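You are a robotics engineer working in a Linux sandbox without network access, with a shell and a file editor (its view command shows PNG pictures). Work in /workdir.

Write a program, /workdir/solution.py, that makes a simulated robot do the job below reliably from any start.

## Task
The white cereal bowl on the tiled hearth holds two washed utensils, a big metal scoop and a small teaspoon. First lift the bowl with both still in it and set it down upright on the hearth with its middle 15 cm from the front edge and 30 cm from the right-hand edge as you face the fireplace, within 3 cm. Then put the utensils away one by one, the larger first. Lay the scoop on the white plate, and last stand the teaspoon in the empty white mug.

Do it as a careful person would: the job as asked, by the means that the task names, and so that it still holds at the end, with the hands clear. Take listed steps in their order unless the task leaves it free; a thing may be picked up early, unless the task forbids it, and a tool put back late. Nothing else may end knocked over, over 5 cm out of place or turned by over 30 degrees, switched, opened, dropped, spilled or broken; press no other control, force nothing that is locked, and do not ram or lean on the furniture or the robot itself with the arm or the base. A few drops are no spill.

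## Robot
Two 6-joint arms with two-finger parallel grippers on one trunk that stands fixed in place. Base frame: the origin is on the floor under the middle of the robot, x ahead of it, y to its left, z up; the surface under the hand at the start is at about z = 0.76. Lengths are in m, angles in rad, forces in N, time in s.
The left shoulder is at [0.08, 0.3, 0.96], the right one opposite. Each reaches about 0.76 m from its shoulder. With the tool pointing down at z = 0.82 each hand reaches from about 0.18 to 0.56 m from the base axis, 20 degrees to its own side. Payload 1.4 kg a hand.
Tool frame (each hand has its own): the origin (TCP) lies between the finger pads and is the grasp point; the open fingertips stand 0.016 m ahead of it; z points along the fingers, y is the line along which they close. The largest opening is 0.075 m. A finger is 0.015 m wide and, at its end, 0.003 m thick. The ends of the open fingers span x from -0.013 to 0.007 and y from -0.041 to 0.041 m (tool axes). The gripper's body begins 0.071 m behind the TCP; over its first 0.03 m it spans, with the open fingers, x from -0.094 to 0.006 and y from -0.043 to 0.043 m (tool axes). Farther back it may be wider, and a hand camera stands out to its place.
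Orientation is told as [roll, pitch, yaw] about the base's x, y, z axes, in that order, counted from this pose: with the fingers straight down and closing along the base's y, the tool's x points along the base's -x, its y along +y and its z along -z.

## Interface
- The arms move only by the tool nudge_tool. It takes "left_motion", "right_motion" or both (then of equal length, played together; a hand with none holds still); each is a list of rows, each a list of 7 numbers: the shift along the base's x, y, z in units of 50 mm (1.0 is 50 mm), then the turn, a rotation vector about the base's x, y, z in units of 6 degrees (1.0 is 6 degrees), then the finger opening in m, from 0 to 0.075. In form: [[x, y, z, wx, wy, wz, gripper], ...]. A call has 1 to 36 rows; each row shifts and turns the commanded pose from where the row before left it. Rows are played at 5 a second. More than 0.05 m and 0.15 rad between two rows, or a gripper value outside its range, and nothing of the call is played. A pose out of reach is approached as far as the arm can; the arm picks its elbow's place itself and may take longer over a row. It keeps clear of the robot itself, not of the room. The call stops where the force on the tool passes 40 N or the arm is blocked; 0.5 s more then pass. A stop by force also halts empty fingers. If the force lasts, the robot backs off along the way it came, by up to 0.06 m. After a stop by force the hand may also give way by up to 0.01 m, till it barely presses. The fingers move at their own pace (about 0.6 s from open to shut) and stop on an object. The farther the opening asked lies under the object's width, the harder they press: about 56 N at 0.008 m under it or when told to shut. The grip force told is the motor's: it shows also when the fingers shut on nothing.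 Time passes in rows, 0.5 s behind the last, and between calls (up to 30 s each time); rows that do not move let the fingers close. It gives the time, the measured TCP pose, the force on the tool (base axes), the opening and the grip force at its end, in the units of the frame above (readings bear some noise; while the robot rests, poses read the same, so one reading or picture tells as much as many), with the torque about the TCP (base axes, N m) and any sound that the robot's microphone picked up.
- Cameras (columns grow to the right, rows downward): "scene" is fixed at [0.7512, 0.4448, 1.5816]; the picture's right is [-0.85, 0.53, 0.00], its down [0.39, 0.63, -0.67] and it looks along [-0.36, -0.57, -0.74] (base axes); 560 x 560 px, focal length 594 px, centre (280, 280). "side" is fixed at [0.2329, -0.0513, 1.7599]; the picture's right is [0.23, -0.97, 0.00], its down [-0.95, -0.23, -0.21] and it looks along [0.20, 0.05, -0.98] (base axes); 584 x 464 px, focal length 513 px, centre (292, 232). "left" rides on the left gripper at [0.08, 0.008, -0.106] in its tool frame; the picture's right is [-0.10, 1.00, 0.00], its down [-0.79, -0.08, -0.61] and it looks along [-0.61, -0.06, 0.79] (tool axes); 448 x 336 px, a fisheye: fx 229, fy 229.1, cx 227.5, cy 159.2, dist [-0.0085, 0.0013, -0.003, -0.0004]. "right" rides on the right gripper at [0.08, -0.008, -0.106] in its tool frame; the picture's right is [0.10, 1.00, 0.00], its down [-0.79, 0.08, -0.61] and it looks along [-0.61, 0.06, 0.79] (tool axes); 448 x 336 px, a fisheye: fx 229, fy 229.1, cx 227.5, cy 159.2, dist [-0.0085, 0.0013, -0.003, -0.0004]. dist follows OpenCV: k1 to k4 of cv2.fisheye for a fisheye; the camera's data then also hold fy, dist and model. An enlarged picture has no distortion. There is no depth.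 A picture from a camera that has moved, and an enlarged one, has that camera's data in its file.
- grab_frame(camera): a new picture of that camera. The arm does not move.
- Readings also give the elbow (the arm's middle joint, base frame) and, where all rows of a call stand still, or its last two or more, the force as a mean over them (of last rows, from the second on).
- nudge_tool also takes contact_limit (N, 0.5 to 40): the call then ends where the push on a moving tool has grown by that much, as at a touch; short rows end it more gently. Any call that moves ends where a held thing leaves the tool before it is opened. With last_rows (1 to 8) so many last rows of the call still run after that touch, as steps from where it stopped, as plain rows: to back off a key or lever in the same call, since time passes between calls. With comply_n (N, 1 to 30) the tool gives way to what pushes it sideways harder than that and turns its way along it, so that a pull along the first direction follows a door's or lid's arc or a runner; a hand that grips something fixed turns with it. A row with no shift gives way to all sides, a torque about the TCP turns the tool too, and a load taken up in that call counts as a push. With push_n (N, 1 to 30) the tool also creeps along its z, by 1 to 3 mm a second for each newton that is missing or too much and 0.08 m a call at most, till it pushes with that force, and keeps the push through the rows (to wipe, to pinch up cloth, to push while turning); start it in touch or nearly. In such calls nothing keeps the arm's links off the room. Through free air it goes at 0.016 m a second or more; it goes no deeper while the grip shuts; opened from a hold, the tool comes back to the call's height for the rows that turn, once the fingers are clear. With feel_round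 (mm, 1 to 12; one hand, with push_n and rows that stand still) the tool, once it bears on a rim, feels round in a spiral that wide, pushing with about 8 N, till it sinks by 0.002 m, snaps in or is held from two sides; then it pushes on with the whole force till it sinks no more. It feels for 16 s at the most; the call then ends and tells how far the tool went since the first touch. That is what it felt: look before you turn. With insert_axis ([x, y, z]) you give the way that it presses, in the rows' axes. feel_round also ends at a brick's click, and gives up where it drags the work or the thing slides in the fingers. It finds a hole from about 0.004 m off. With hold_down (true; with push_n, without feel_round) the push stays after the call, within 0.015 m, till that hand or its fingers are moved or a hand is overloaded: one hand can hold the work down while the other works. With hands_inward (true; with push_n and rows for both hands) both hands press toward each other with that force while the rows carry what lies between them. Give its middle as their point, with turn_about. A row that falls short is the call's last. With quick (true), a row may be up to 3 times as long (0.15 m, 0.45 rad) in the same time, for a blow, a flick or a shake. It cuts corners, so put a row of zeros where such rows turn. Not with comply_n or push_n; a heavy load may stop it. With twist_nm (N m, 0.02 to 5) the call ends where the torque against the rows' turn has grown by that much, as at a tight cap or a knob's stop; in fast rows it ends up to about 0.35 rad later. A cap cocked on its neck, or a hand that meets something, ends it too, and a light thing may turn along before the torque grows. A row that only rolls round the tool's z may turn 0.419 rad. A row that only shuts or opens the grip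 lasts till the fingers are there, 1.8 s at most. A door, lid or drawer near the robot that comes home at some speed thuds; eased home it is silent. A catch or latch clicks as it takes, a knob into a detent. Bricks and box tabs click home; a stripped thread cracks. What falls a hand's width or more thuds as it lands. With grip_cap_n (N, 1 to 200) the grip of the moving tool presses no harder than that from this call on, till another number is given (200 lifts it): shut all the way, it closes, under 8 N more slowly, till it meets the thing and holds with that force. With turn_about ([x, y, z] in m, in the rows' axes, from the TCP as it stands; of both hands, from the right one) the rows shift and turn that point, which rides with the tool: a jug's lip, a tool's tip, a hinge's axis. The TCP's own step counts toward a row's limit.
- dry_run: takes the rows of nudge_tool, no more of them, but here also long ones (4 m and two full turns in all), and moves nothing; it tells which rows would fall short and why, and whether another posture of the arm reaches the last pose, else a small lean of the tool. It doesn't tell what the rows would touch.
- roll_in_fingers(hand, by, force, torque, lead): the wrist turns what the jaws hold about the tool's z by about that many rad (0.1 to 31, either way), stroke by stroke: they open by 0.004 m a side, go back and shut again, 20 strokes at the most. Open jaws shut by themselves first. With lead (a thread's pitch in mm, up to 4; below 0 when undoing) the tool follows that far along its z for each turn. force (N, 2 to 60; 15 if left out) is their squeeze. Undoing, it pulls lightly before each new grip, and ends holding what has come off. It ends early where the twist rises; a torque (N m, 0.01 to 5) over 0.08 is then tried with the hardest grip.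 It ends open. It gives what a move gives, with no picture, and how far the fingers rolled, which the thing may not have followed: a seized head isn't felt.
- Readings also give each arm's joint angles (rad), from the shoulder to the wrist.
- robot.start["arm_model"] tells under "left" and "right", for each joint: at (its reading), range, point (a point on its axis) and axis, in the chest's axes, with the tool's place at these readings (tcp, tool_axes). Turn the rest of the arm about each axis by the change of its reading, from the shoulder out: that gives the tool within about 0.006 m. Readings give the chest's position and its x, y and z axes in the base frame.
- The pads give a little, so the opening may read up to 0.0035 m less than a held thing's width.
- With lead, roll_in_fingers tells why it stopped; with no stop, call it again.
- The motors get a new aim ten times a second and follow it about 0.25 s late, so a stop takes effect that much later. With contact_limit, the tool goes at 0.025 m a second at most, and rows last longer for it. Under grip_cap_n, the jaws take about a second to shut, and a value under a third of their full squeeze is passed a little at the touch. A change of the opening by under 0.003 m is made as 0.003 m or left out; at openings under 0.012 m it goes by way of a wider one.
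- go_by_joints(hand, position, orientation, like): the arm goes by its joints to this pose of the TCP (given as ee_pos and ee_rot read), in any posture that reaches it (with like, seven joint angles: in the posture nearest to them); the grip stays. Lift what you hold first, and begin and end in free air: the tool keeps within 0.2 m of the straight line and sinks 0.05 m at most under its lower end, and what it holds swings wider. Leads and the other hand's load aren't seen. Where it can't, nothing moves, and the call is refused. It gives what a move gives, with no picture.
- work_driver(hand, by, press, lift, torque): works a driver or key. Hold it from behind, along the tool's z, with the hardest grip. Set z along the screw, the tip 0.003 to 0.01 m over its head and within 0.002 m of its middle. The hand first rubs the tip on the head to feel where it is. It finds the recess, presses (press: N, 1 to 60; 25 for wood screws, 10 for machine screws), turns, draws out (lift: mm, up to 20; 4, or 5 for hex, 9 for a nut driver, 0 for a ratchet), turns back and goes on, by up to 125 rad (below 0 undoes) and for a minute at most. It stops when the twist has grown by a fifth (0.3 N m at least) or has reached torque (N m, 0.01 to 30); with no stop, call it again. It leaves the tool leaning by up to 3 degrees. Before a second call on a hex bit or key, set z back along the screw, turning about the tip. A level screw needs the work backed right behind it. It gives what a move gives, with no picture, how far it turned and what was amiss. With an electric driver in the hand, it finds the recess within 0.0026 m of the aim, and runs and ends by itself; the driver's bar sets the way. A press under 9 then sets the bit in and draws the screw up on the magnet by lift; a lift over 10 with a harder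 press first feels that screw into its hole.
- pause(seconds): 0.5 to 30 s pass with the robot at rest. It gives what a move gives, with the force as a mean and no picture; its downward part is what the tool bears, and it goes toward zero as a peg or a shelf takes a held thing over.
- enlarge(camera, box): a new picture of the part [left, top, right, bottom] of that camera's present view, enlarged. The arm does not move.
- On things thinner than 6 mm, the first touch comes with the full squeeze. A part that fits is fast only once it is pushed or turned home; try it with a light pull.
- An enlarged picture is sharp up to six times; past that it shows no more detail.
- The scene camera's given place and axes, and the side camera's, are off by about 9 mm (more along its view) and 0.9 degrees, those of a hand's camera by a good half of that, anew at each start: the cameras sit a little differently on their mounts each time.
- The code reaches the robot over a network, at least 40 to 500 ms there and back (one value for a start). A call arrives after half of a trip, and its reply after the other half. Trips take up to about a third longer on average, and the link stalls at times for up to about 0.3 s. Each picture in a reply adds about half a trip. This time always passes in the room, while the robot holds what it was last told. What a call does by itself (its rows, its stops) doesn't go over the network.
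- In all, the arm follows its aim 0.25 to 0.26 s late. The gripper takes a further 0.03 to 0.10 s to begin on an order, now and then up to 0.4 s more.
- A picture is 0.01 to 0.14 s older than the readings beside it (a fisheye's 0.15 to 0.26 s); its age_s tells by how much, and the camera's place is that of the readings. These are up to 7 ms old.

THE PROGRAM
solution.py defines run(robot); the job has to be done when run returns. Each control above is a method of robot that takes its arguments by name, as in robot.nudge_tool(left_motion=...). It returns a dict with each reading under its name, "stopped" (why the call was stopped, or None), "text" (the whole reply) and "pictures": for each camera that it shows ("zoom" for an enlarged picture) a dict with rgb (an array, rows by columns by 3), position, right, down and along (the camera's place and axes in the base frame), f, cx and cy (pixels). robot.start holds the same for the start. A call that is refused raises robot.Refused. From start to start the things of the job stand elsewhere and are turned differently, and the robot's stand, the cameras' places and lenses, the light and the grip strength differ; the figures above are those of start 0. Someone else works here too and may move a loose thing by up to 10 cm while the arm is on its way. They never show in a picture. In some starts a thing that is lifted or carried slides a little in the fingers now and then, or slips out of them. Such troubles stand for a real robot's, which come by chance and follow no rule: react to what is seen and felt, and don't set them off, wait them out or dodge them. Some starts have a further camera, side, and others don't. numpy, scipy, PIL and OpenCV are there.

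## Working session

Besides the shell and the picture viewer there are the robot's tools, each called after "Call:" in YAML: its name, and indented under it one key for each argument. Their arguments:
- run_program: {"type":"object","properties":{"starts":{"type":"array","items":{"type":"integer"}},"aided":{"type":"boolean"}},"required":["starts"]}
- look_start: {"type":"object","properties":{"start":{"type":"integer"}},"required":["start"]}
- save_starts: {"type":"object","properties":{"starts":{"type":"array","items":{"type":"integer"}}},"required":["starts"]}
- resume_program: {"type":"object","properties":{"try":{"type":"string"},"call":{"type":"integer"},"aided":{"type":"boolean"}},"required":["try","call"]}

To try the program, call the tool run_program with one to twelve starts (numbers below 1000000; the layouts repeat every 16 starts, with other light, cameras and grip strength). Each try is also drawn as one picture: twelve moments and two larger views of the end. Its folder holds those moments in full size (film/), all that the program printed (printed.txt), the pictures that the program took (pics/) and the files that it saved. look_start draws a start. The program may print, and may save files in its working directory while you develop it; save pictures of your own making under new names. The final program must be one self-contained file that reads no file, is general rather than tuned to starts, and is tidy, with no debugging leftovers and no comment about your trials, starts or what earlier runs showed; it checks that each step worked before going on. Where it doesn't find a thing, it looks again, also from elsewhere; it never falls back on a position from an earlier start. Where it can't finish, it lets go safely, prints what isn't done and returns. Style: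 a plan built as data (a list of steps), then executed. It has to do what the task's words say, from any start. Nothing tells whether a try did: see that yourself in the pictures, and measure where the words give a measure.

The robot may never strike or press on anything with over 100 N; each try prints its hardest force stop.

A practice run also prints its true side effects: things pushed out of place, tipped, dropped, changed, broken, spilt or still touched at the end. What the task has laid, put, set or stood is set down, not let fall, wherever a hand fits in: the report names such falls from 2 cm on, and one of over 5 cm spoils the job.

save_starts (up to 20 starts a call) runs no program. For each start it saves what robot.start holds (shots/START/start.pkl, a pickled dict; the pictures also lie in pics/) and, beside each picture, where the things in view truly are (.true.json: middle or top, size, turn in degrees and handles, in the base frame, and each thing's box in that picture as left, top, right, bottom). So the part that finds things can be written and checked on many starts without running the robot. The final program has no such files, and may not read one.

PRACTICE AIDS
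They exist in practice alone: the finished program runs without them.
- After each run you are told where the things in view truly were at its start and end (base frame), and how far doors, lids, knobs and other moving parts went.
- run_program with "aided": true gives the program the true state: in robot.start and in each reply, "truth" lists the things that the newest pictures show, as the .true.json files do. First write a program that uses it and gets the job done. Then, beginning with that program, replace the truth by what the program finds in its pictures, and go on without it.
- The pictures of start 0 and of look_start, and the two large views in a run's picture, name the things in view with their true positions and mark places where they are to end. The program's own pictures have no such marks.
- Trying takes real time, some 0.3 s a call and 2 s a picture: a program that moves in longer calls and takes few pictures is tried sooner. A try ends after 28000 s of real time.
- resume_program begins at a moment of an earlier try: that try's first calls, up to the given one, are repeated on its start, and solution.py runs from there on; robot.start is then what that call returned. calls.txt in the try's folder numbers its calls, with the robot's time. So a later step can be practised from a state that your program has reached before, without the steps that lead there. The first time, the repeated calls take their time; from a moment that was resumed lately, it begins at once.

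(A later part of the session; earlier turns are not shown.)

```bash
cd /workdir; python3 -c "
import json,pickle,numpy as np
for s in range(16):
    d=pickle.load(open(f'shots/{s}/start.pkl','rb'))
    print('== start',s,list(d['pictures']), 'L',d['left_ee_pos'],'R',d['right_ee_pos'], 'chest', d['chest position'])
    for c in ['scene','side']:
        if c in d['pictures']:
            p=d['pictures'][c]; print('  ',c,p['position'],p['along'],p['f'],p['rgb'].shape)
    T={}
    for c in d['pictures']:
        for t in json.load(open(f'shots/{s}/pics/000_{c}.true.json'))['things']: T[t['name']]=t
    for n,t in T.items():
        print('    ',n,{k:v for k,v in t.items() if k not in('name','box')})
"
```

```text
== start 0 ['scene', 'right', 'left', 'side'] L [0.3971, 0.3021, 0.8858] R [0.397, -0.3025, 0.8846] chest [-0.0001, 0.0001, 0.96]
   scene [0.7512 0.4448 1.5816] [-0.3567 -0.5704 -0.7399] 594.0 (560, 560, 3)
   side [ 0.2329 -0.0513  1.7599] [ 0.2033  0.0484 -0.9779] 512.6 (464, 584, 3)
     cereal bowl {'centre': [0.66, -0.076, 0.794], 'size': [0.15, 0.148, 0.068], 'yaw': -90.0, 'tilt': 0, 'foot_top_z': [0.76, 0.828]}
     hearth front strip {'top': [0.445, 0.4, 0.76], 'size': [1.76, 0.25], 'yaw': -90.0}
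     popcorn scoop {'centre': [0.684, -0.079, 0.841], 'size': [0.219, 0.075, 0.041], 'yaw': -78.0, 'tilt': 21, 'foot_top_z': [0.798, 0.885], 'handles': [[0.701, -0.143, 0.838]]}
     side plate {'centre': [0.493, 0.152, 0.77], 'size': [0.2, 0.197, 0.02], 'yaw': -157.0, 'tilt': 0, 'foot_top_z': [0.76, 0.78]}
     teaspoon {'centre': [0.66, -0.077, 0.824], 'size': [0.14, 0.029, 0.014], 'yaw': -90.0, 'tilt': 0, 'foot_top_z': [0.817, 0.832], 'handles': [[0.66, -0.058, 0.824]]}
     mug {'centre': [0.404, -0.06, 0.807], 'size': [0.116, 0.078, 0.095], 'yaw': -5.0, 'tilt': 0, 'foot_top_z': [0.76, 0.855], 'handles': [[0.457, -0.065, 0.815]]}
     salt shaker {'centre': [0.64, -0.216, 0.804], 'size': [0.042, 0.042, 0.088], 'yaw': -90.0, 'tilt': 0, 'foot_top_z': [0.76, 0.848]}
     tumbler {'centre': [0.66, -0.3, 0.806], 'size': [0.08, 0.078, 0.092], 'yaw': -90.0, 'tilt': 0, 'foot_top_z': [0.76, 0.852]}
     popcorn bowl {'centre': [0.765, 0.537, 0.825], 'size': [0.24, 0.24, 0.129], 'yaw': -90.0, 'tilt': 0, 'foot_top_z': [0.76, 0.889]}
== start 1 ['scene', 'right', 'left', 'side'] L [0.3974, 0.2999, 0.8856] R [0.3973, -0.2993, 0.8845] chest [0.0, -0.0002, 0.96]
   scene [1.046  0.004  1.5967] [-0.6724  0.0196 -0.7399] 619.3 (560, 560, 3)
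   side [0.1976 0.1075 1.7935] [ 0.1667 -0.1192 -0.9788] 569.0 (464, 584, 3)
     cereal bowl {'centre': [0.66, 0.088, 0.794], 'size': [0.15, 0.148, 0.068], 'yaw': -90.0, 'tilt': 0, 'foot_top_z': [0.76, 0.828]}
     hearth front strip {'top': [0.445, 0.4, 0.76], 'size': [1.76, 0.25], 'yaw': -90.0}
     popcorn scoop {'centre': [0.683, 0.085, 0.841], 'size': [0.219, 0.075, 0.041], 'yaw': -79.0, 'tilt': 21, 'foot_top_z': [0.798, 0.885], 'handles': [[0.699, 0.021, 0.838]]}
     side plate {'centre': [0.448, 0.282, 0.77], 'size': [0.2, 0.197, 0.02], 'yaw': 81.0, 'tilt': 0, 'foot_top_z': [0.76, 0.78]}
     teaspoon {'centre': [0.66, 0.087, 0.824], 'size': [0.14, 0.029, 0.014], 'yaw': -90.0, 'tilt': 0, 'foot_top_z': [0.817, 0.832], 'handles': [[0.66, 0.106, 0.824]]}
     mug {'centre': [0.399, 0.035, 0.807], 'size': [0.116, 0.078, 0.095], 'yaw': 134.0, 'tilt': 0, 'foot_top_z': [0.76, 0.855], 'handles': [[0.362, 0.074, 0.815]]}
     tumbler {'centre': [0.66, -0.3, 0.806], 'size': [0.08, 0.078, 0.092], 'yaw': -90.0, 'tilt': 0, 'foot_top_z': [0.76, 0.852]}
     salt shaker {'centre': [0.64, -0.052, 0.804], 'size': [0.042, 0.042, 0.088], 'yaw': -90.0, 'tilt': 0, 'foot_top_z': [0.76, 0.848]}
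     popcorn bowl {'centre': [0.765, 0.537, 0.825], 'size': [0.24, 0.24, 0.129], 'yaw': -90.0, 'tilt': 0, 'foot_top_z': [0.76, 0.889]}
== start 2 ['scene', 'right', 'left', 'side'] L [0.3977, 0.2989, 0.8854] R [0.3986, -0.2996, 0.8846] chest [-0.0003, 0.0001, 0.9599]
   scene [0.9104 0.0552 1.6598] [-0.6027 -0.0592 -0.7958] 653.0 (560, 560, 3)
   side [0.1912 0.012  1.8038] [ 0.2073 -0.0091 -0.9782] 608.6 (464, 584, 3)
     cereal bowl {'centre': [0.578, -0.02, 0.794], 'size': [0.15, 0.148, 0.068], 'yaw': -90.0, 'tilt': 0, 'foot_top_z': [0.76, 0.828]}
     hearth front strip {'top': [0.445, 0.4, 0.76], 'size': [1.76, 0.25], 'yaw': -90.0}
     popcorn scoop {'centre': [0.604, -0.024, 0.841], 'size': [0.219, 0.075, 0.041], 'yaw': -76.0, 'tilt': 21, 'foot_top_z': [0.797, 0.885], 'handles': [[0.622, -0.087, 0.837]]}
     side plate {'centre': [0.43, 0.258, 0.77], 'size': [0.2, 0.197, 0.02], 'yaw': -139.0, 'tilt': 0, 'foot_top_z': [0.76, 0.78]}
     teaspoon {'centre': [0.578, -0.021, 0.824], 'size': [0.14, 0.029, 0.014], 'yaw': -90.0, 'tilt': 0, 'foot_top_z': [0.817, 0.832], 'handles': [[0.578, -0.002, 0.824]]}
     mug {'centre': [0.382, -0.032, 0.807], 'size': [0.116, 0.078, 0.095], 'yaw': 75.0, 'tilt': 0, 'foot_top_z': [0.76, 0.855], 'handles': [[0.396, 0.02, 0.815]]}
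     salt shaker {'centre': [0.558, -0.16, 0.804], 'size': [0.042, 0.042, 0.088], 'yaw': -90.0, 'tilt': 0, 'foot_top_z': [0.76, 0.848]}
     tumbler {'centre': [0.66, -0.3, 0.806], 'size': [0.08, 0.078, 0.092], 'yaw': -90.0, 'tilt': 0, 'foot_top_z': [0.76, 0.852]}
     popcorn bowl {'centre': [0.765, 0.537, 0.825], 'size': [0.24, 0.24, 0.129], 'yaw': -90.0, 'tilt': 0, 'foot_top_z': [0.76, 0.889]}
== start 3 ['scene', 'right', 'left', 'side'] L [0.3984, 0.3002, 0.8856] R [0.3964, -0.2971, 0.8848] chest [-0.0001, 0.0001, 0.9601]
   scene [ 0.835  -0.4255  1.5995] [-0.2947  0.6242 -0.7235] 582.0 (560, 560, 3)
   side [0.809  0.1403 1.8467] [-0.2698 -0.0354 -0.9623] 457.5 (464, 584, 3)
     cereal bowl {'centre': [0.744, 0.362, 0.794], 'size': [0.15, 0.148, 0.068], 'yaw': -45.0, 'tilt': 0, 'foot_top_z': [0.76, 0.828]}
     hearth front strip {'top': [0.173, 0.385, 0.76], 'size': [1.76, 0.25], 'yaw': -45.0}
     popcorn scoop {'centre': [0.765, 0.378, 0.841], 'size': [0.219, 0.075, 0.041], 'yaw': -31.0, 'tilt': 21, 'foot_top_z': [0.797, 0.885], 'handles': [[0.822, 0.346, 0.837]]}
     side plate {'centre': [0.518, 0.419, 0.77], 'size': [0.2, 0.197, 0.02], 'yaw': -45.0, 'tilt': 0, 'foot_top_z': [0.76, 0.78]}
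     teaspoon {'centre': [0.745, 0.361, 0.824], 'size': [0.14, 0.029, 0.014], 'yaw': -45.0, 'tilt': 0, 'foot_top_z': [0.817, 0.832], 'handles': [[0.731, 0.375, 0.824]]}
     mug {'centre': [0.491, 0.135, 0.807], 'size': [0.116, 0.078, 0.095], 'yaw': -167.0, 'tilt': 0, 'foot_top_z': [0.76, 0.855], 'handles': [[0.439, 0.123, 0.815]]}
     orange can ring pull {'centre': [0.589, 0.633, 0.888], 'handles': [[0.601, 0.639, 0.888]], 'moves': 'turns', 'axis': [0.45, -0.89, 0.0], 'pivot': [0.586, 0.631, 0.888], 'now': -0.0, 'shut_open': [0.0, 100.0]}
     orange drink can {'centre': [0.586, 0.631, 0.825], 'size': [0.063, 0.063, 0.13], 'yaw': -63.0, 'tilt': 0, 'foot_top_z': [0.76, 0.89]}
     popcorn bowl {'centre': [0.303, 0.709, 0.825], 'size': [0.24, 0.24, 0.129], 'yaw': -45.0, 'tilt': 0, 'foot_top_z': [0.76, 0.889]}
     salt shaker {'centre': [0.829, 0.249, 0.804], 'size': [0.042, 0.042, 0.088], 'yaw': -45.0, 'tilt': 0, 'foot_top_z': [0.76, 0.848]}
== start 4 ['scene', 'right', 'left', 'side'] L [0.3969, 0.3022, 0.8853] R [0.3966, -0.3013, 0.8844] chest [-0.0, 0.0001, 0.9599]
   scene [ 0.8446 -0.4493  1.6268] [-0.3489  0.5844 -0.7326] 740.6 (560, 560, 3)
   side [0.7477 0.2551 1.8798] [-0.3039 -0.1063 -0.9468] 603.6 (464, 584, 3)
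     cereal bowl {'centre': [0.71, 0.137, 0.794], 'size': [0.15, 0.148, 0.068], 'yaw': -90.0, 'tilt': 0, 'foot_top_z': [0.76, 0.828]}
     hearth front strip {'top': [0.495, 0.45, 0.76], 'size': [1.76, 0.25], 'yaw': -90.0}
     popcorn scoop {'centre': [0.735, 0.133, 0.841], 'size': [0.219, 0.075, 0.041], 'yaw': -77.0, 'tilt': 21, 'foot_top_z': [0.797, 0.885], 'handles': [[0.752, 0.07, 0.838]]}
     side plate {'centre': [0.533, 0.449, 0.77], 'size': [0.2, 0.197, 0.02], 'yaw': -124.0, 'tilt': 0, 'foot_top_z': [0.76, 0.78]}
     teaspoon {'centre': [0.71, 0.136, 0.824], 'size': [0.14, 0.029, 0.014], 'yaw': -90.0, 'tilt': 0, 'foot_top_z': [0.817, 0.832], 'handles': [[0.71, 0.155, 0.824]]}
     mug {'centre': [0.469, 0.233, 0.807], 'size': [0.116, 0.078, 0.095], 'yaw': 94.0, 'tilt': 0, 'foot_top_z': [0.76, 0.855], 'handles': [[0.465, 0.286, 0.815]]}
     tumbler {'centre': [0.71, -0.25, 0.806], 'size': [0.08, 0.078, 0.092], 'yaw': -90.0, 'tilt': 0, 'foot_top_z': [0.76, 0.852]}
     salt shaker {'centre': [0.69, -0.003, 0.804], 'size': [0.042, 0.042, 0.088], 'yaw': -90.0, 'tilt': 0, 'foot_top_z': [0.76, 0.848]}
== start 5 ['scene', 'right', 'left', 'side'] L [0.3975, 0.3033, 0.886] R [0.3978, -0.3032, 0.8845] chest [-0.0001, -0.0, 0.9601]
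   scene [0.9676 0.0071 1.5859] [-0.6532 -0.0128 -0.7571] 634.1 (560, 560, 3)
   side [0.1846 0.0029 1.7488] [ 0.2787 -0.005  -0.9604] 613.6 (464, 584, 3)
     cereal bowl {'centre': [0.604, -0.02, 0.794], 'size': [0.15, 0.148, 0.068], 'yaw': -90.0, 'tilt': 0, 'foot_top_z': [0.76, 0.828]}
     hearth front strip {'top': [0.445, 0.4, 0.76], 'size': [1.76, 0.25], 'yaw': -90.0}
     popcorn scoop {'centre': [0.628, -0.023, 0.841], 'size': [0.219, 0.075, 0.041], 'yaw': -78.0, 'tilt': 21, 'foot_top_z': [0.798, 0.885], 'handles': [[0.644, -0.087, 0.838]]}
     side plate {'centre': [0.509, 0.205, 0.77], 'size': [0.2, 0.197, 0.02], 'yaw': -79.0, 'tilt': 0, 'foot_top_z': [0.76, 0.78]}
     teaspoon {'centre': [0.604, -0.021, 0.824], 'size': [0.14, 0.029, 0.014], 'yaw': -90.0, 'tilt': 0, 'foot_top_z': [0.817, 0.832], 'handles': [[0.604, -0.002, 0.824]]}
     mug {'centre': [0.411, -0.077, 0.807], 'size': [0.116, 0.078, 0.095], 'yaw': -133.0, 'tilt': 0, 'foot_top_z': [0.76, 0.855], 'handles': [[0.374, -0.116, 0.815]]}
     salt shaker {'centre': [0.584, -0.16, 0.804], 'size': [0.042, 0.042, 0.088], 'yaw': -90.0, 'tilt': 0, 'foot_top_z': [0.76, 0.848]}
     tumbler {'centre': [0.66, -0.3, 0.806], 'size': [0.08, 0.078, 0.092], 'yaw': -90.0, 'tilt': 0, 'foot_top_z': [0.76, 0.852]}
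     popcorn bowl {'centre': [0.765, 0.537, 0.825], 'size': [0.24, 0.24, 0.129], 'yaw': -90.0, 'tilt': 0, 'foot_top_z': [0.76, 0.889]}
== start 6 ['scene', 'right', 'left', 'side'] L [0.3988, 0.2978, 0.8839] R [0.3991, -0.2996, 0.8843] chest [-0.0001, -0.0002, 0.9599]
   scene [0.7406 0.6992 1.422 ] [-0.22   -0.7826 -0.5823] 600.2 (560, 560, 3)
   side [0.6869 0.192  1.7829] [-0.2768 -0.2689 -0.9225] 569.1 (464, 584, 3)
     cereal bowl {'centre': [0.71, -0.03, 0.794], 'size': [0.15, 0.148, 0.068], 'yaw': -90.0, 'tilt': 0, 'foot_top_z': [0.76, 0.828]}
     hearth front strip {'top': [0.495, 0.35, 0.76], 'size': [1.76, 0.25], 'yaw': -90.0}
     popcorn scoop {'centre': [0.734, -0.033, 0.841], 'size': [0.219, 0.075, 0.041], 'yaw': -78.0, 'tilt': 21, 'foot_top_z': [0.798, 0.885], 'handles': [[0.75, -0.097, 0.838]]}
     side plate {'centre': [0.556, 0.211, 0.77], 'size': [0.2, 0.197, 0.02], 'yaw': 151.0, 'tilt': 0, 'foot_top_z': [0.76, 0.78]}
     teaspoon {'centre': [0.71, -0.031, 0.824], 'size': [0.14, 0.029, 0.014], 'yaw': -90.0, 'tilt': 0, 'foot_top_z': [0.817, 0.832], 'handles': [[0.71, -0.012, 0.824]]}
     mug {'centre': [0.451, -0.147, 0.807], 'size': [0.116, 0.078, 0.095], 'yaw': 177.0, 'tilt': 0, 'foot_top_z': [0.76, 0.855], 'handles': [[0.398, -0.145, 0.815]]}
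     tumbler {'centre': [0.71, -0.35, 0.806], 'size': [0.08, 0.078, 0.092], 'yaw': -90.0, 'tilt': 0, 'foot_top_z': [0.76, 0.852]}
     salt shaker {'centre': [0.69, -0.17, 0.804], 'size': [0.042, 0.042, 0.088], 'yaw': -90.0, 'tilt': 0, 'foot_top_z': [0.76, 0.848]}
== start 7 ['scene', 'right', 'left', 'side'] L [0.3956, 0.3017, 0.8851] R [0.3979, -0.2996, 0.8844] chest [0.0, 0.0, 0.9601]
   scene [ 0.83   -0.7231  1.846 ] [-0.3208  0.5638 -0.7611] 769.3 (560, 560, 3)
   side [0.7258 0.1349 1.7636] [-0.3595 -0.1939 -0.9128] 637.4 (464, 584, 3)
     cereal bowl {'centre': [0.66, -0.082, 0.794], 'size': [0.15, 0.148, 0.068], 'yaw': -90.0, 'tilt': 0, 'foot_top_z': [0.76, 0.828]}
     hearth front strip {'top': [0.445, 0.4, 0.76], 'size': [1.76, 0.25], 'yaw': -90.0}
     popcorn scoop {'centre': [0.685, -0.085, 0.841], 'size': [0.219, 0.075, 0.041], 'yaw': -77.0, 'tilt': 21, 'foot_top_z': [0.797, 0.885], 'handles': [[0.703, -0.148, 0.838]]}
     side plate {'centre': [0.419, 0.161, 0.77], 'size': [0.2, 0.197, 0.02], 'yaw': 47.0, 'tilt': 0, 'foot_top_z': [0.76, 0.78]}
     teaspoon {'centre': [0.66, -0.083, 0.824], 'size': [0.14, 0.029, 0.014], 'yaw': -90.0, 'tilt': 0, 'foot_top_z': [0.817, 0.832], 'handles': [[0.66, -0.064, 0.824]]}
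     mug {'centre': [0.489, -0.095, 0.807], 'size': [0.116, 0.078, 0.095], 'yaw': 97.0, 'tilt': 0, 'foot_top_z': [0.76, 0.855], 'handles': [[0.482, -0.042, 0.815]]}
     salt shaker {'centre': [0.64, -0.222, 0.804], 'size': [0.042, 0.042, 0.088], 'yaw': -90.0, 'tilt': 0, 'foot_top_z': [0.76, 0.848]}
     tumbler {'centre': [0.66, -0.3, 0.806], 'size': [0.08, 0.078, 0.092], 'yaw': -90.0, 'tilt': 0, 'foot_top_z': [0.76, 0.852]}
     popcorn bowl {'centre': [0.765, 0.537, 0.825], 'size': [0.24, 0.24, 0.129], 'yaw': -90.0, 'tilt': 0, 'foot_top_z': [0.76, 0.889]}
== start 8 ['scene', 'right', 'left', 'side'] L [0.3964, 0.2984, 0.8847] R [0.3981, -0.2997, 0.8844] chest [-0.0, -0.0, 0.96]
   scene [ 0.8554 -0.2625  1.6703] [-0.4837  0.2487 -0.8391] 520.2 (560, 560, 3)
   side [ 0.089  -0.1323  2.1236] [ 0.2309  0.1417 -0.9626] 637.4 (464, 584, 3)
     cereal bowl {'centre': [0.709, 0.03, 0.794], 'size': [0.15, 0.148, 0.068], 'yaw': -90.0, 'tilt': 0, 'foot_top_z': [0.76, 0.828]}
     hearth front strip {'top': [0.395, 0.45, 0.76], 'size': [1.76, 0.25], 'yaw': -90.0}
     popcorn scoop {'centre': [0.734, 0.026, 0.841], 'size': [0.219, 0.075, 0.041], 'yaw': -77.0, 'tilt': 21, 'foot_top_z': [0.797, 0.885], 'handles': [[0.751, -0.037, 0.838]]}
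     side plate {'centre': [0.46, 0.301, 0.77], 'size': [0.2, 0.197, 0.02], 'yaw': 161.0, 'tilt': 0, 'foot_top_z': [0.76, 0.78]}
     teaspoon {'centre': [0.709, 0.029, 0.824], 'size': [0.14, 0.029, 0.014], 'yaw': -90.0, 'tilt': 0, 'foot_top_z': [0.817, 0.832], 'handles': [[0.709, 0.048, 0.824]]}
     mug {'centre': [0.335, 0.068, 0.807], 'size': [0.116, 0.078, 0.095], 'yaw': 127.0, 'tilt': 0, 'foot_top_z': [0.76, 0.855], 'handles': [[0.303, 0.111, 0.815]]}
     tumbler {'centre': [0.61, -0.25, 0.806], 'size': [0.08, 0.078, 0.092], 'yaw': -90.0, 'tilt': 0, 'foot_top_z': [0.76, 0.852]}
     salt shaker {'centre': [0.689, -0.11, 0.804], 'size': [0.042, 0.042, 0.088], 'yaw': -90.0, 'tilt': 0, 'foot_top_z': [0.76, 0.848]}
     popcorn bowl {'centre': [0.715, 0.587, 0.825], 'size': [0.24, 0.24, 0.129], 'yaw': -90.0, 'tilt': 0, 'foot_top_z': [0.76, 0.889]}
== start 9 ['scene', 'right', 'left', 'side'] L [0.396, 0.2989, 0.8949] R [0.3998, -0.3032, 0.8884] chest [-0.0, 0.0, 0.9598]
   scene [ 0.8839 -0.6239  1.9518] [-0.3848  0.4174 -0.8232] 769.3 (560, 560, 3)
   side [0.3306 0.0272 1.8489] [ 0.0426 -0.0887 -0.9951] 522.9 (464, 584, 3)
     cereal bowl {'centre': [0.718, -0.07, 0.794], 'size': [0.15, 0.148, 0.068], 'yaw': -90.0, 'tilt': 0, 'foot_top_z': [0.76, 0.828]}
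     hearth front strip {'top': [0.395, 0.35, 0.76], 'size': [1.76, 0.25], 'yaw': -90.0}
     popcorn scoop {'centre': [0.743, -0.074, 0.841], 'size': [0.219, 0.075, 0.041], 'yaw': -77.0, 'tilt': 21, 'foot_top_z': [0.797, 0.885], 'handles': [[0.761, -0.137, 0.838]]}
     side plate {'centre': [0.524, 0.219, 0.77], 'size': [0.2, 0.197, 0.02], 'yaw': -9.0, 'tilt': 0, 'foot_top_z': [0.76, 0.78]}
     teaspoon {'centre': [0.718, -0.071, 0.824], 'size': [0.14, 0.029, 0.014], 'yaw': -90.0, 'tilt': 0, 'foot_top_z': [0.817, 0.832], 'handles': [[0.718, -0.052, 0.824]]}
     mug {'centre': [0.401, -0.011, 0.807], 'size': [0.116, 0.078, 0.095], 'yaw': -65.0, 'tilt': 0, 'foot_top_z': [0.76, 0.855], 'handles': [[0.424, -0.06, 0.815]]}
     tumbler {'centre': [0.61, -0.35, 0.806], 'size': [0.08, 0.078, 0.092], 'yaw': -90.0, 'tilt': 0, 'foot_top_z': [0.76, 0.852]}
     salt shaker {'centre': [0.698, -0.21, 0.804], 'size': [0.042, 0.042, 0.088], 'yaw': -90.0, 'tilt': 0, 'foot_top_z': [0.76, 0.848]}
     popcorn bowl {'centre': [0.715, 0.487, 0.825], 'size': [0.24, 0.24, 0.129], 'yaw': -90.0, 'tilt': 0, 'foot_top_z': [0.76, 0.889]}
== start 10 ['scene', 'right', 'left', 'side'] L [0.1585, 0.5392, 0.8843] R [0.3992, -0.3006, 0.8843] chest [-0.0, 0.0001, 0.96]
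   scene [ 1.047  -0.2315  1.5929] [-0.5749  0.4599 -0.6768] 535.9 (560, 560, 3)
   side [0.599  0.3491 1.9642] [-0.1009 -0.099  -0.99  ] 493.3 (464, 584, 3)
     cereal bowl {'centre': [0.687, 0.447, 0.794], 'size': [0.15, 0.148, 0.068], 'yaw': -45.0, 'tilt': 0, 'foot_top_z': [0.76, 0.828]}
     hearth front strip {'top': [0.103, 0.456, 0.76], 'size': [1.76, 0.25], 'yaw': -45.0}
     popcorn scoop {'centre': [0.708, 0.462, 0.841], 'size': [0.219, 0.075, 0.041], 'yaw': -32.0, 'tilt': 21, 'foot_top_z': [0.797, 0.885], 'handles': [[0.765, 0.43, 0.838]]}
     side plate {'centre': [0.461, 0.503, 0.77], 'size': [0.2, 0.197, 0.02], 'yaw': -45.0, 'tilt': 0, 'foot_top_z': [0.76, 0.78]}
     teaspoon {'centre': [0.688, 0.446, 0.824], 'size': [0.14, 0.029, 0.014], 'yaw': -45.0, 'tilt': 0, 'foot_top_z': [0.817, 0.832], 'handles': [[0.674, 0.46, 0.824]]}
     mug {'centre': [0.45, 0.199, 0.807], 'size': [0.116, 0.078, 0.095], 'yaw': -143.0, 'tilt': 0, 'foot_top_z': [0.76, 0.855], 'handles': [[0.408, 0.167, 0.815]]}
     popcorn bowl {'centre': [0.232, 0.779, 0.825], 'size': [0.24, 0.24, 0.129], 'yaw': -45.0, 'tilt': 0, 'foot_top_z': [0.76, 0.889]}
     orange can ring pull {'centre': [0.518, 0.704, 0.888], 'handles': [[0.53, 0.71, 0.888]], 'moves': 'turns', 'axis': [0.45, -0.89, 0.0], 'pivot': [0.515, 0.702, 0.888], 'now': -0.0, 'shut_open': [0.0, 100.0]}
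     orange drink can {'centre': [0.515, 0.702, 0.825], 'size': [0.063, 0.063, 0.13], 'yaw': -63.0, 'tilt': 0, 'foot_top_z': [0.76, 0.89]}
== start 11 ['scene', 'right', 'left', 'side'] L [0.399, 0.2998, 0.8852] R [0.3936, -0.3014, 0.8844] chest [0.0, 0.0001, 0.9601]
   scene [0.3187 0.8145 1.4113] [ 0.1225 -0.7837 -0.6089] 575.4 (560, 560, 3)
   side [ 0.3049 -0.0703  1.8304] [ 0.1157  0.1606 -0.9802] 385.9 (464, 584, 3)
     cereal bowl {'centre': [0.698, 0.03, 0.794], 'size': [0.15, 0.148, 0.068], 'yaw': -90.0, 'tilt': 0, 'foot_top_z': [0.76, 0.828]}
     hearth front strip {'top': [0.395, 0.45, 0.76], 'size': [1.76, 0.25], 'yaw': -90.0}
     popcorn scoop {'centre': [0.721, 0.027, 0.841], 'size': [0.219, 0.075, 0.041], 'yaw': -79.0, 'tilt': 21, 'foot_top_z': [0.798, 0.885], 'handles': [[0.737, -0.037, 0.838]]}
     side plate {'centre': [0.454, 0.301, 0.77], 'size': [0.2, 0.197, 0.02], 'yaw': -156.0, 'tilt': 0, 'foot_top_z': [0.76, 0.78]}
     teaspoon {'centre': [0.698, 0.029, 0.824], 'size': [0.14, 0.029, 0.014], 'yaw': -90.0, 'tilt': 0, 'foot_top_z': [0.817, 0.832], 'handles': [[0.698, 0.048, 0.824]]}
     mug {'centre': [0.405, 0.011, 0.807], 'size': [0.116, 0.078, 0.095], 'yaw': -62.0, 'tilt': 0, 'foot_top_z': [0.76, 0.855], 'handles': [[0.431, -0.036, 0.815]]}
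     tumbler {'centre': [0.61, -0.25, 0.806], 'size': [0.08, 0.078, 0.092], 'yaw': -90.0, 'tilt': 0, 'foot_top_z': [0.76, 0.852]}
     salt shaker {'centre': [0.678, -0.11, 0.804], 'size': [0.042, 0.042, 0.088], 'yaw': -90.0, 'tilt': 0, 'foot_top_z': [0.76, 0.848]}
     popcorn bowl {'centre': [0.715, 0.587, 0.825], 'size': [0.24, 0.24, 0.129], 'yaw': -90.0, 'tilt': 0, 'foot_top_z': [0.76, 0.889]}
== start 12 ['scene', 'right', 'left', 'side'] L [0.3986, 0.2994, 0.8847] R [0.3959, -0.3031, 0.8843] chest [0.0, -0.0002, 0.9597]
   scene [0.8295 0.7083 1.7525] [-0.3588 -0.6207 -0.6971] 769.3 (560, 560, 3)
   side [ 0.2418 -0.0063  1.7773] [ 0.1109 -0.0351 -0.9932] 504.6 (464, 584, 3)
     cereal bowl {'centre': [0.54, -0.07, 0.794], 'size': [0.15, 0.148, 0.068], 'yaw': -90.0, 'tilt': 0, 'foot_top_z': [0.76, 0.828]}
     hearth front strip {'top': [0.395, 0.35, 0.76], 'size': [1.76, 0.25], 'yaw': -90.0}
     popcorn scoop {'centre': [0.565, -0.074, 0.841], 'size': [0.219, 0.075, 0.041], 'yaw': -77.0, 'tilt': 21, 'foot_top_z': [0.797, 0.885], 'handles': [[0.582, -0.137, 0.838]]}
     side plate {'centre': [0.478, 0.18, 0.77], 'size': [0.2, 0.197, 0.02], 'yaw': -121.0, 'tilt': 0, 'foot_top_z': [0.76, 0.78]}
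     teaspoon {'centre': [0.54, -0.071, 0.824], 'size': [0.14, 0.029, 0.014], 'yaw': -90.0, 'tilt': 0, 'foot_top_z': [0.817, 0.832], 'handles': [[0.54, -0.052, 0.824]]}
     mug {'centre': [0.288, -0.116, 0.807], 'size': [0.116, 0.078, 0.095], 'yaw': 106.0, 'tilt': 0, 'foot_top_z': [0.76, 0.855], 'handles': [[0.273, -0.064, 0.815]]}
     salt shaker {'centre': [0.52, -0.21, 0.804], 'size': [0.042, 0.042, 0.088], 'yaw': -90.0, 'tilt': 0, 'foot_top_z': [0.76, 0.848]}
     tumbler {'centre': [0.61, -0.35, 0.806], 'size': [0.08, 0.078, 0.092], 'yaw': -90.0, 'tilt': 0, 'foot_top_z': [0.76, 0.852]}
     popcorn bowl {'centre': [0.715, 0.487, 0.825], 'size': [0.24, 0.24, 0.129], 'yaw': -90.0, 'tilt': 0, 'foot_top_z': [0.76, 0.889]}
== start 13 ['scene', 'right', 'left', 'side'] L [0.3935, 0.2997, 0.8907] R [0.398, -0.3014, 0.8845] chest [-0.0, 0.0001, 0.9601]
   scene [0.236  0.5713 1.6779] [ 0.1136 -0.5288 -0.8411] 551.1 (560, 560, 3)
   side [ 0.1363 -0.1485  1.7982] [ 0.2361  0.2299 -0.9441] 637.4 (464, 584, 3)
     cereal bowl {'centre': [0.61, 0.013, 0.794], 'size': [0.15, 0.148, 0.068], 'yaw': -90.0, 'tilt': 0, 'foot_top_z': [0.76, 0.828]}
     hearth front strip {'top': [0.395, 0.35, 0.76], 'size': [1.76, 0.25], 'yaw': -90.0}
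     popcorn scoop {'centre': [0.635, 0.01, 0.841], 'size': [0.219, 0.075, 0.041], 'yaw': -77.0, 'tilt': 21, 'foot_top_z': [0.797, 0.885], 'handles': [[0.653, -0.053, 0.838]]}
     side plate {'centre': [0.402, 0.298, 0.77], 'size': [0.2, 0.197, 0.02], 'yaw': -169.0, 'tilt': 0, 'foot_top_z': [0.76, 0.78]}
     teaspoon {'centre': [0.61, 0.012, 0.824], 'size': [0.14, 0.029, 0.014], 'yaw': -90.0, 'tilt': 0, 'foot_top_z': [0.817, 0.832], 'handles': [[0.61, 0.031, 0.824]]}
     mug {'centre': [0.38, -0.065, 0.807], 'size': [0.116, 0.078, 0.095], 'yaw': -135.0, 'tilt': 0, 'foot_top_z': [0.76, 0.855], 'handles': [[0.342, -0.102, 0.815]]}
     tumbler {'centre': [0.61, -0.35, 0.806], 'size': [0.08, 0.078, 0.092], 'yaw': -90.0, 'tilt': 0, 'foot_top_z': [0.76, 0.852]}
     salt shaker {'centre': [0.59, -0.127, 0.804], 'size': [0.042, 0.042, 0.088], 'yaw': -90.0, 'tilt': 0, 'foot_top_z': [0.76, 0.848]}
     popcorn bowl {'centre': [0.715, 0.487, 0.825], 'size': [0.24, 0.24, 0.129], 'yaw': -90.0, 'tilt': 0, 'foot_top_z': [0.76, 0.889]}
== start 14 ['scene', 'right', 'left', 'side'] L [0.3977, 0.2996, 0.8855] R [0.3972, -0.3025, 0.8844] chest [-0.0001, -0.0002, 0.9599]
   scene [ 0.9115 -0.4171  1.5008] [-0.5571  0.4798 -0.6778] 645.9 (560, 560, 3)
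   side [ 0.2651 -0.0809  1.7648] [ 0.1261  0.0956 -0.9874] 493.0 (464, 584, 3)
     cereal bowl {'centre': [0.66, 0.015, 0.794], 'size': [0.15, 0.148, 0.068], 'yaw': -90.0, 'tilt': 0, 'foot_top_z': [0.76, 0.828]}
     hearth front strip {'top': [0.445, 0.4, 0.76], 'size': [1.76, 0.25], 'yaw': -90.0}
     popcorn scoop {'centre': [0.685, 0.011, 0.841], 'size': [0.219, 0.075, 0.041], 'yaw': -77.0, 'tilt': 21, 'foot_top_z': [0.797, 0.885], 'handles': [[0.703, -0.052, 0.838]]}
     side plate {'centre': [0.425, 0.187, 0.77], 'size': [0.2, 0.197, 0.02], 'yaw': 88.0, 'tilt': 0, 'foot_top_z': [0.76, 0.78]}
     teaspoon {'centre': [0.66, 0.014, 0.824], 'size': [0.14, 0.029, 0.014], 'yaw': -90.0, 'tilt': 0, 'foot_top_z': [0.817, 0.832], 'handles': [[0.66, 0.033, 0.824]]}
     mug {'centre': [0.41, -0.01, 0.807], 'size': [0.116, 0.078, 0.095], 'yaw': -48.0, 'tilt': 0, 'foot_top_z': [0.76, 0.855], 'handles': [[0.446, -0.05, 0.815]]}
     tumbler {'centre': [0.66, -0.3, 0.806], 'size': [0.08, 0.078, 0.092], 'yaw': -90.0, 'tilt': 0, 'foot_top_z': [0.76, 0.852]}
     salt shaker {'centre': [0.64, -0.125, 0.804], 'size': [0.042, 0.042, 0.088], 'yaw': -90.0, 'tilt': 0, 'foot_top_z': [0.76, 0.848]}
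     popcorn bowl {'centre': [0.765, 0.537, 0.825], 'size': [0.24, 0.24, 0.129], 'yaw': -90.0, 'tilt': 0, 'foot_top_z': [0.76, 0.889]}
== start 15 ['scene', 'right', 'left', 'side'] L [0.398, 0.2996, 0.8846] R [0.3966, -0.3028, 0.8844] chest [0.0001, 0.0, 0.9603]
   scene [1.0243 0.5343 1.4078] [-0.645  -0.5388 -0.5419] 580.6 (560, 560, 3)
   side [0.3201 0.1611 1.8154] [ 0.1068 -0.1445 -0.9837] 601.6 (464, 584, 3)
     cereal bowl {'centre': [0.669, 0.03, 0.794], 'size': [0.15, 0.148, 0.068], 'yaw': -90.0, 'tilt': 0, 'foot_top_z': [0.76, 0.828]}
     hearth front strip {'top': [0.495, 0.45, 0.76], 'size': [1.76, 0.25], 'yaw': -90.0}
     popcorn scoop {'centre': [0.694, 0.026, 0.841], 'size': [0.219, 0.075, 0.041], 'yaw': -77.0, 'tilt': 21, 'foot_top_z': [0.797, 0.885], 'handles': [[0.712, -0.037, 0.838]]}
     side plate {'centre': [0.539, 0.282, 0.77], 'size': [0.2, 0.197, 0.02], 'yaw': -136.0, 'tilt': 0, 'foot_top_z': [0.76, 0.78]}
     teaspoon {'centre': [0.669, 0.029, 0.824], 'size': [0.14, 0.029, 0.014], 'yaw': -90.0, 'tilt': 0, 'foot_top_z': [0.817, 0.832], 'handles': [[0.669, 0.048, 0.824]]}
     mug {'centre': [0.403, 0.008, 0.807], 'size': [0.116, 0.078, 0.095], 'yaw': -97.0, 'tilt': 0, 'foot_top_z': [0.76, 0.855], 'handles': [[0.397, -0.045, 0.815]]}
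     salt shaker {'centre': [0.649, -0.11, 0.804], 'size': [0.042, 0.042, 0.088], 'yaw': -90.0, 'tilt': 0, 'foot_top_z': [0.76, 0.848]}
     tumbler {'centre': [0.71, -0.25, 0.806], 'size': [0.08, 0.078, 0.092], 'yaw': -90.0, 'tilt': 0, 'foot_top_z': [0.76, 0.852]}
```

```bash
cd /workdir; mkdir -p v; python3 -c "
import pickle,numpy as np,cv2
for cam in ['scene','side']:
  for k in range(2):
    ims=[]
    for s in range(8*k,8*k+8):
        d=pickle.load(open(f'shots/{s}/start.pkl','rb'))
        im=np.zeros((560,584,3),np.uint8)
        if cam in d['pictures']:
            r=d['pictures'][cam]['rgb']; im[:r.shape[0],:r.shape[1]]=r[:560,:584]
        cv2.putText(im,str(s),(5,25),0,0.9,(255,255,0),2)
        ims.append(im)
    M=np.vstack([np.hstack(ims[i*4:i*4+4]) for i in range(2)])
    cv2.imwrite(f'v/m_{cam}_{k}.png',M[...,::-1])
"
```

```text
(no output)
```

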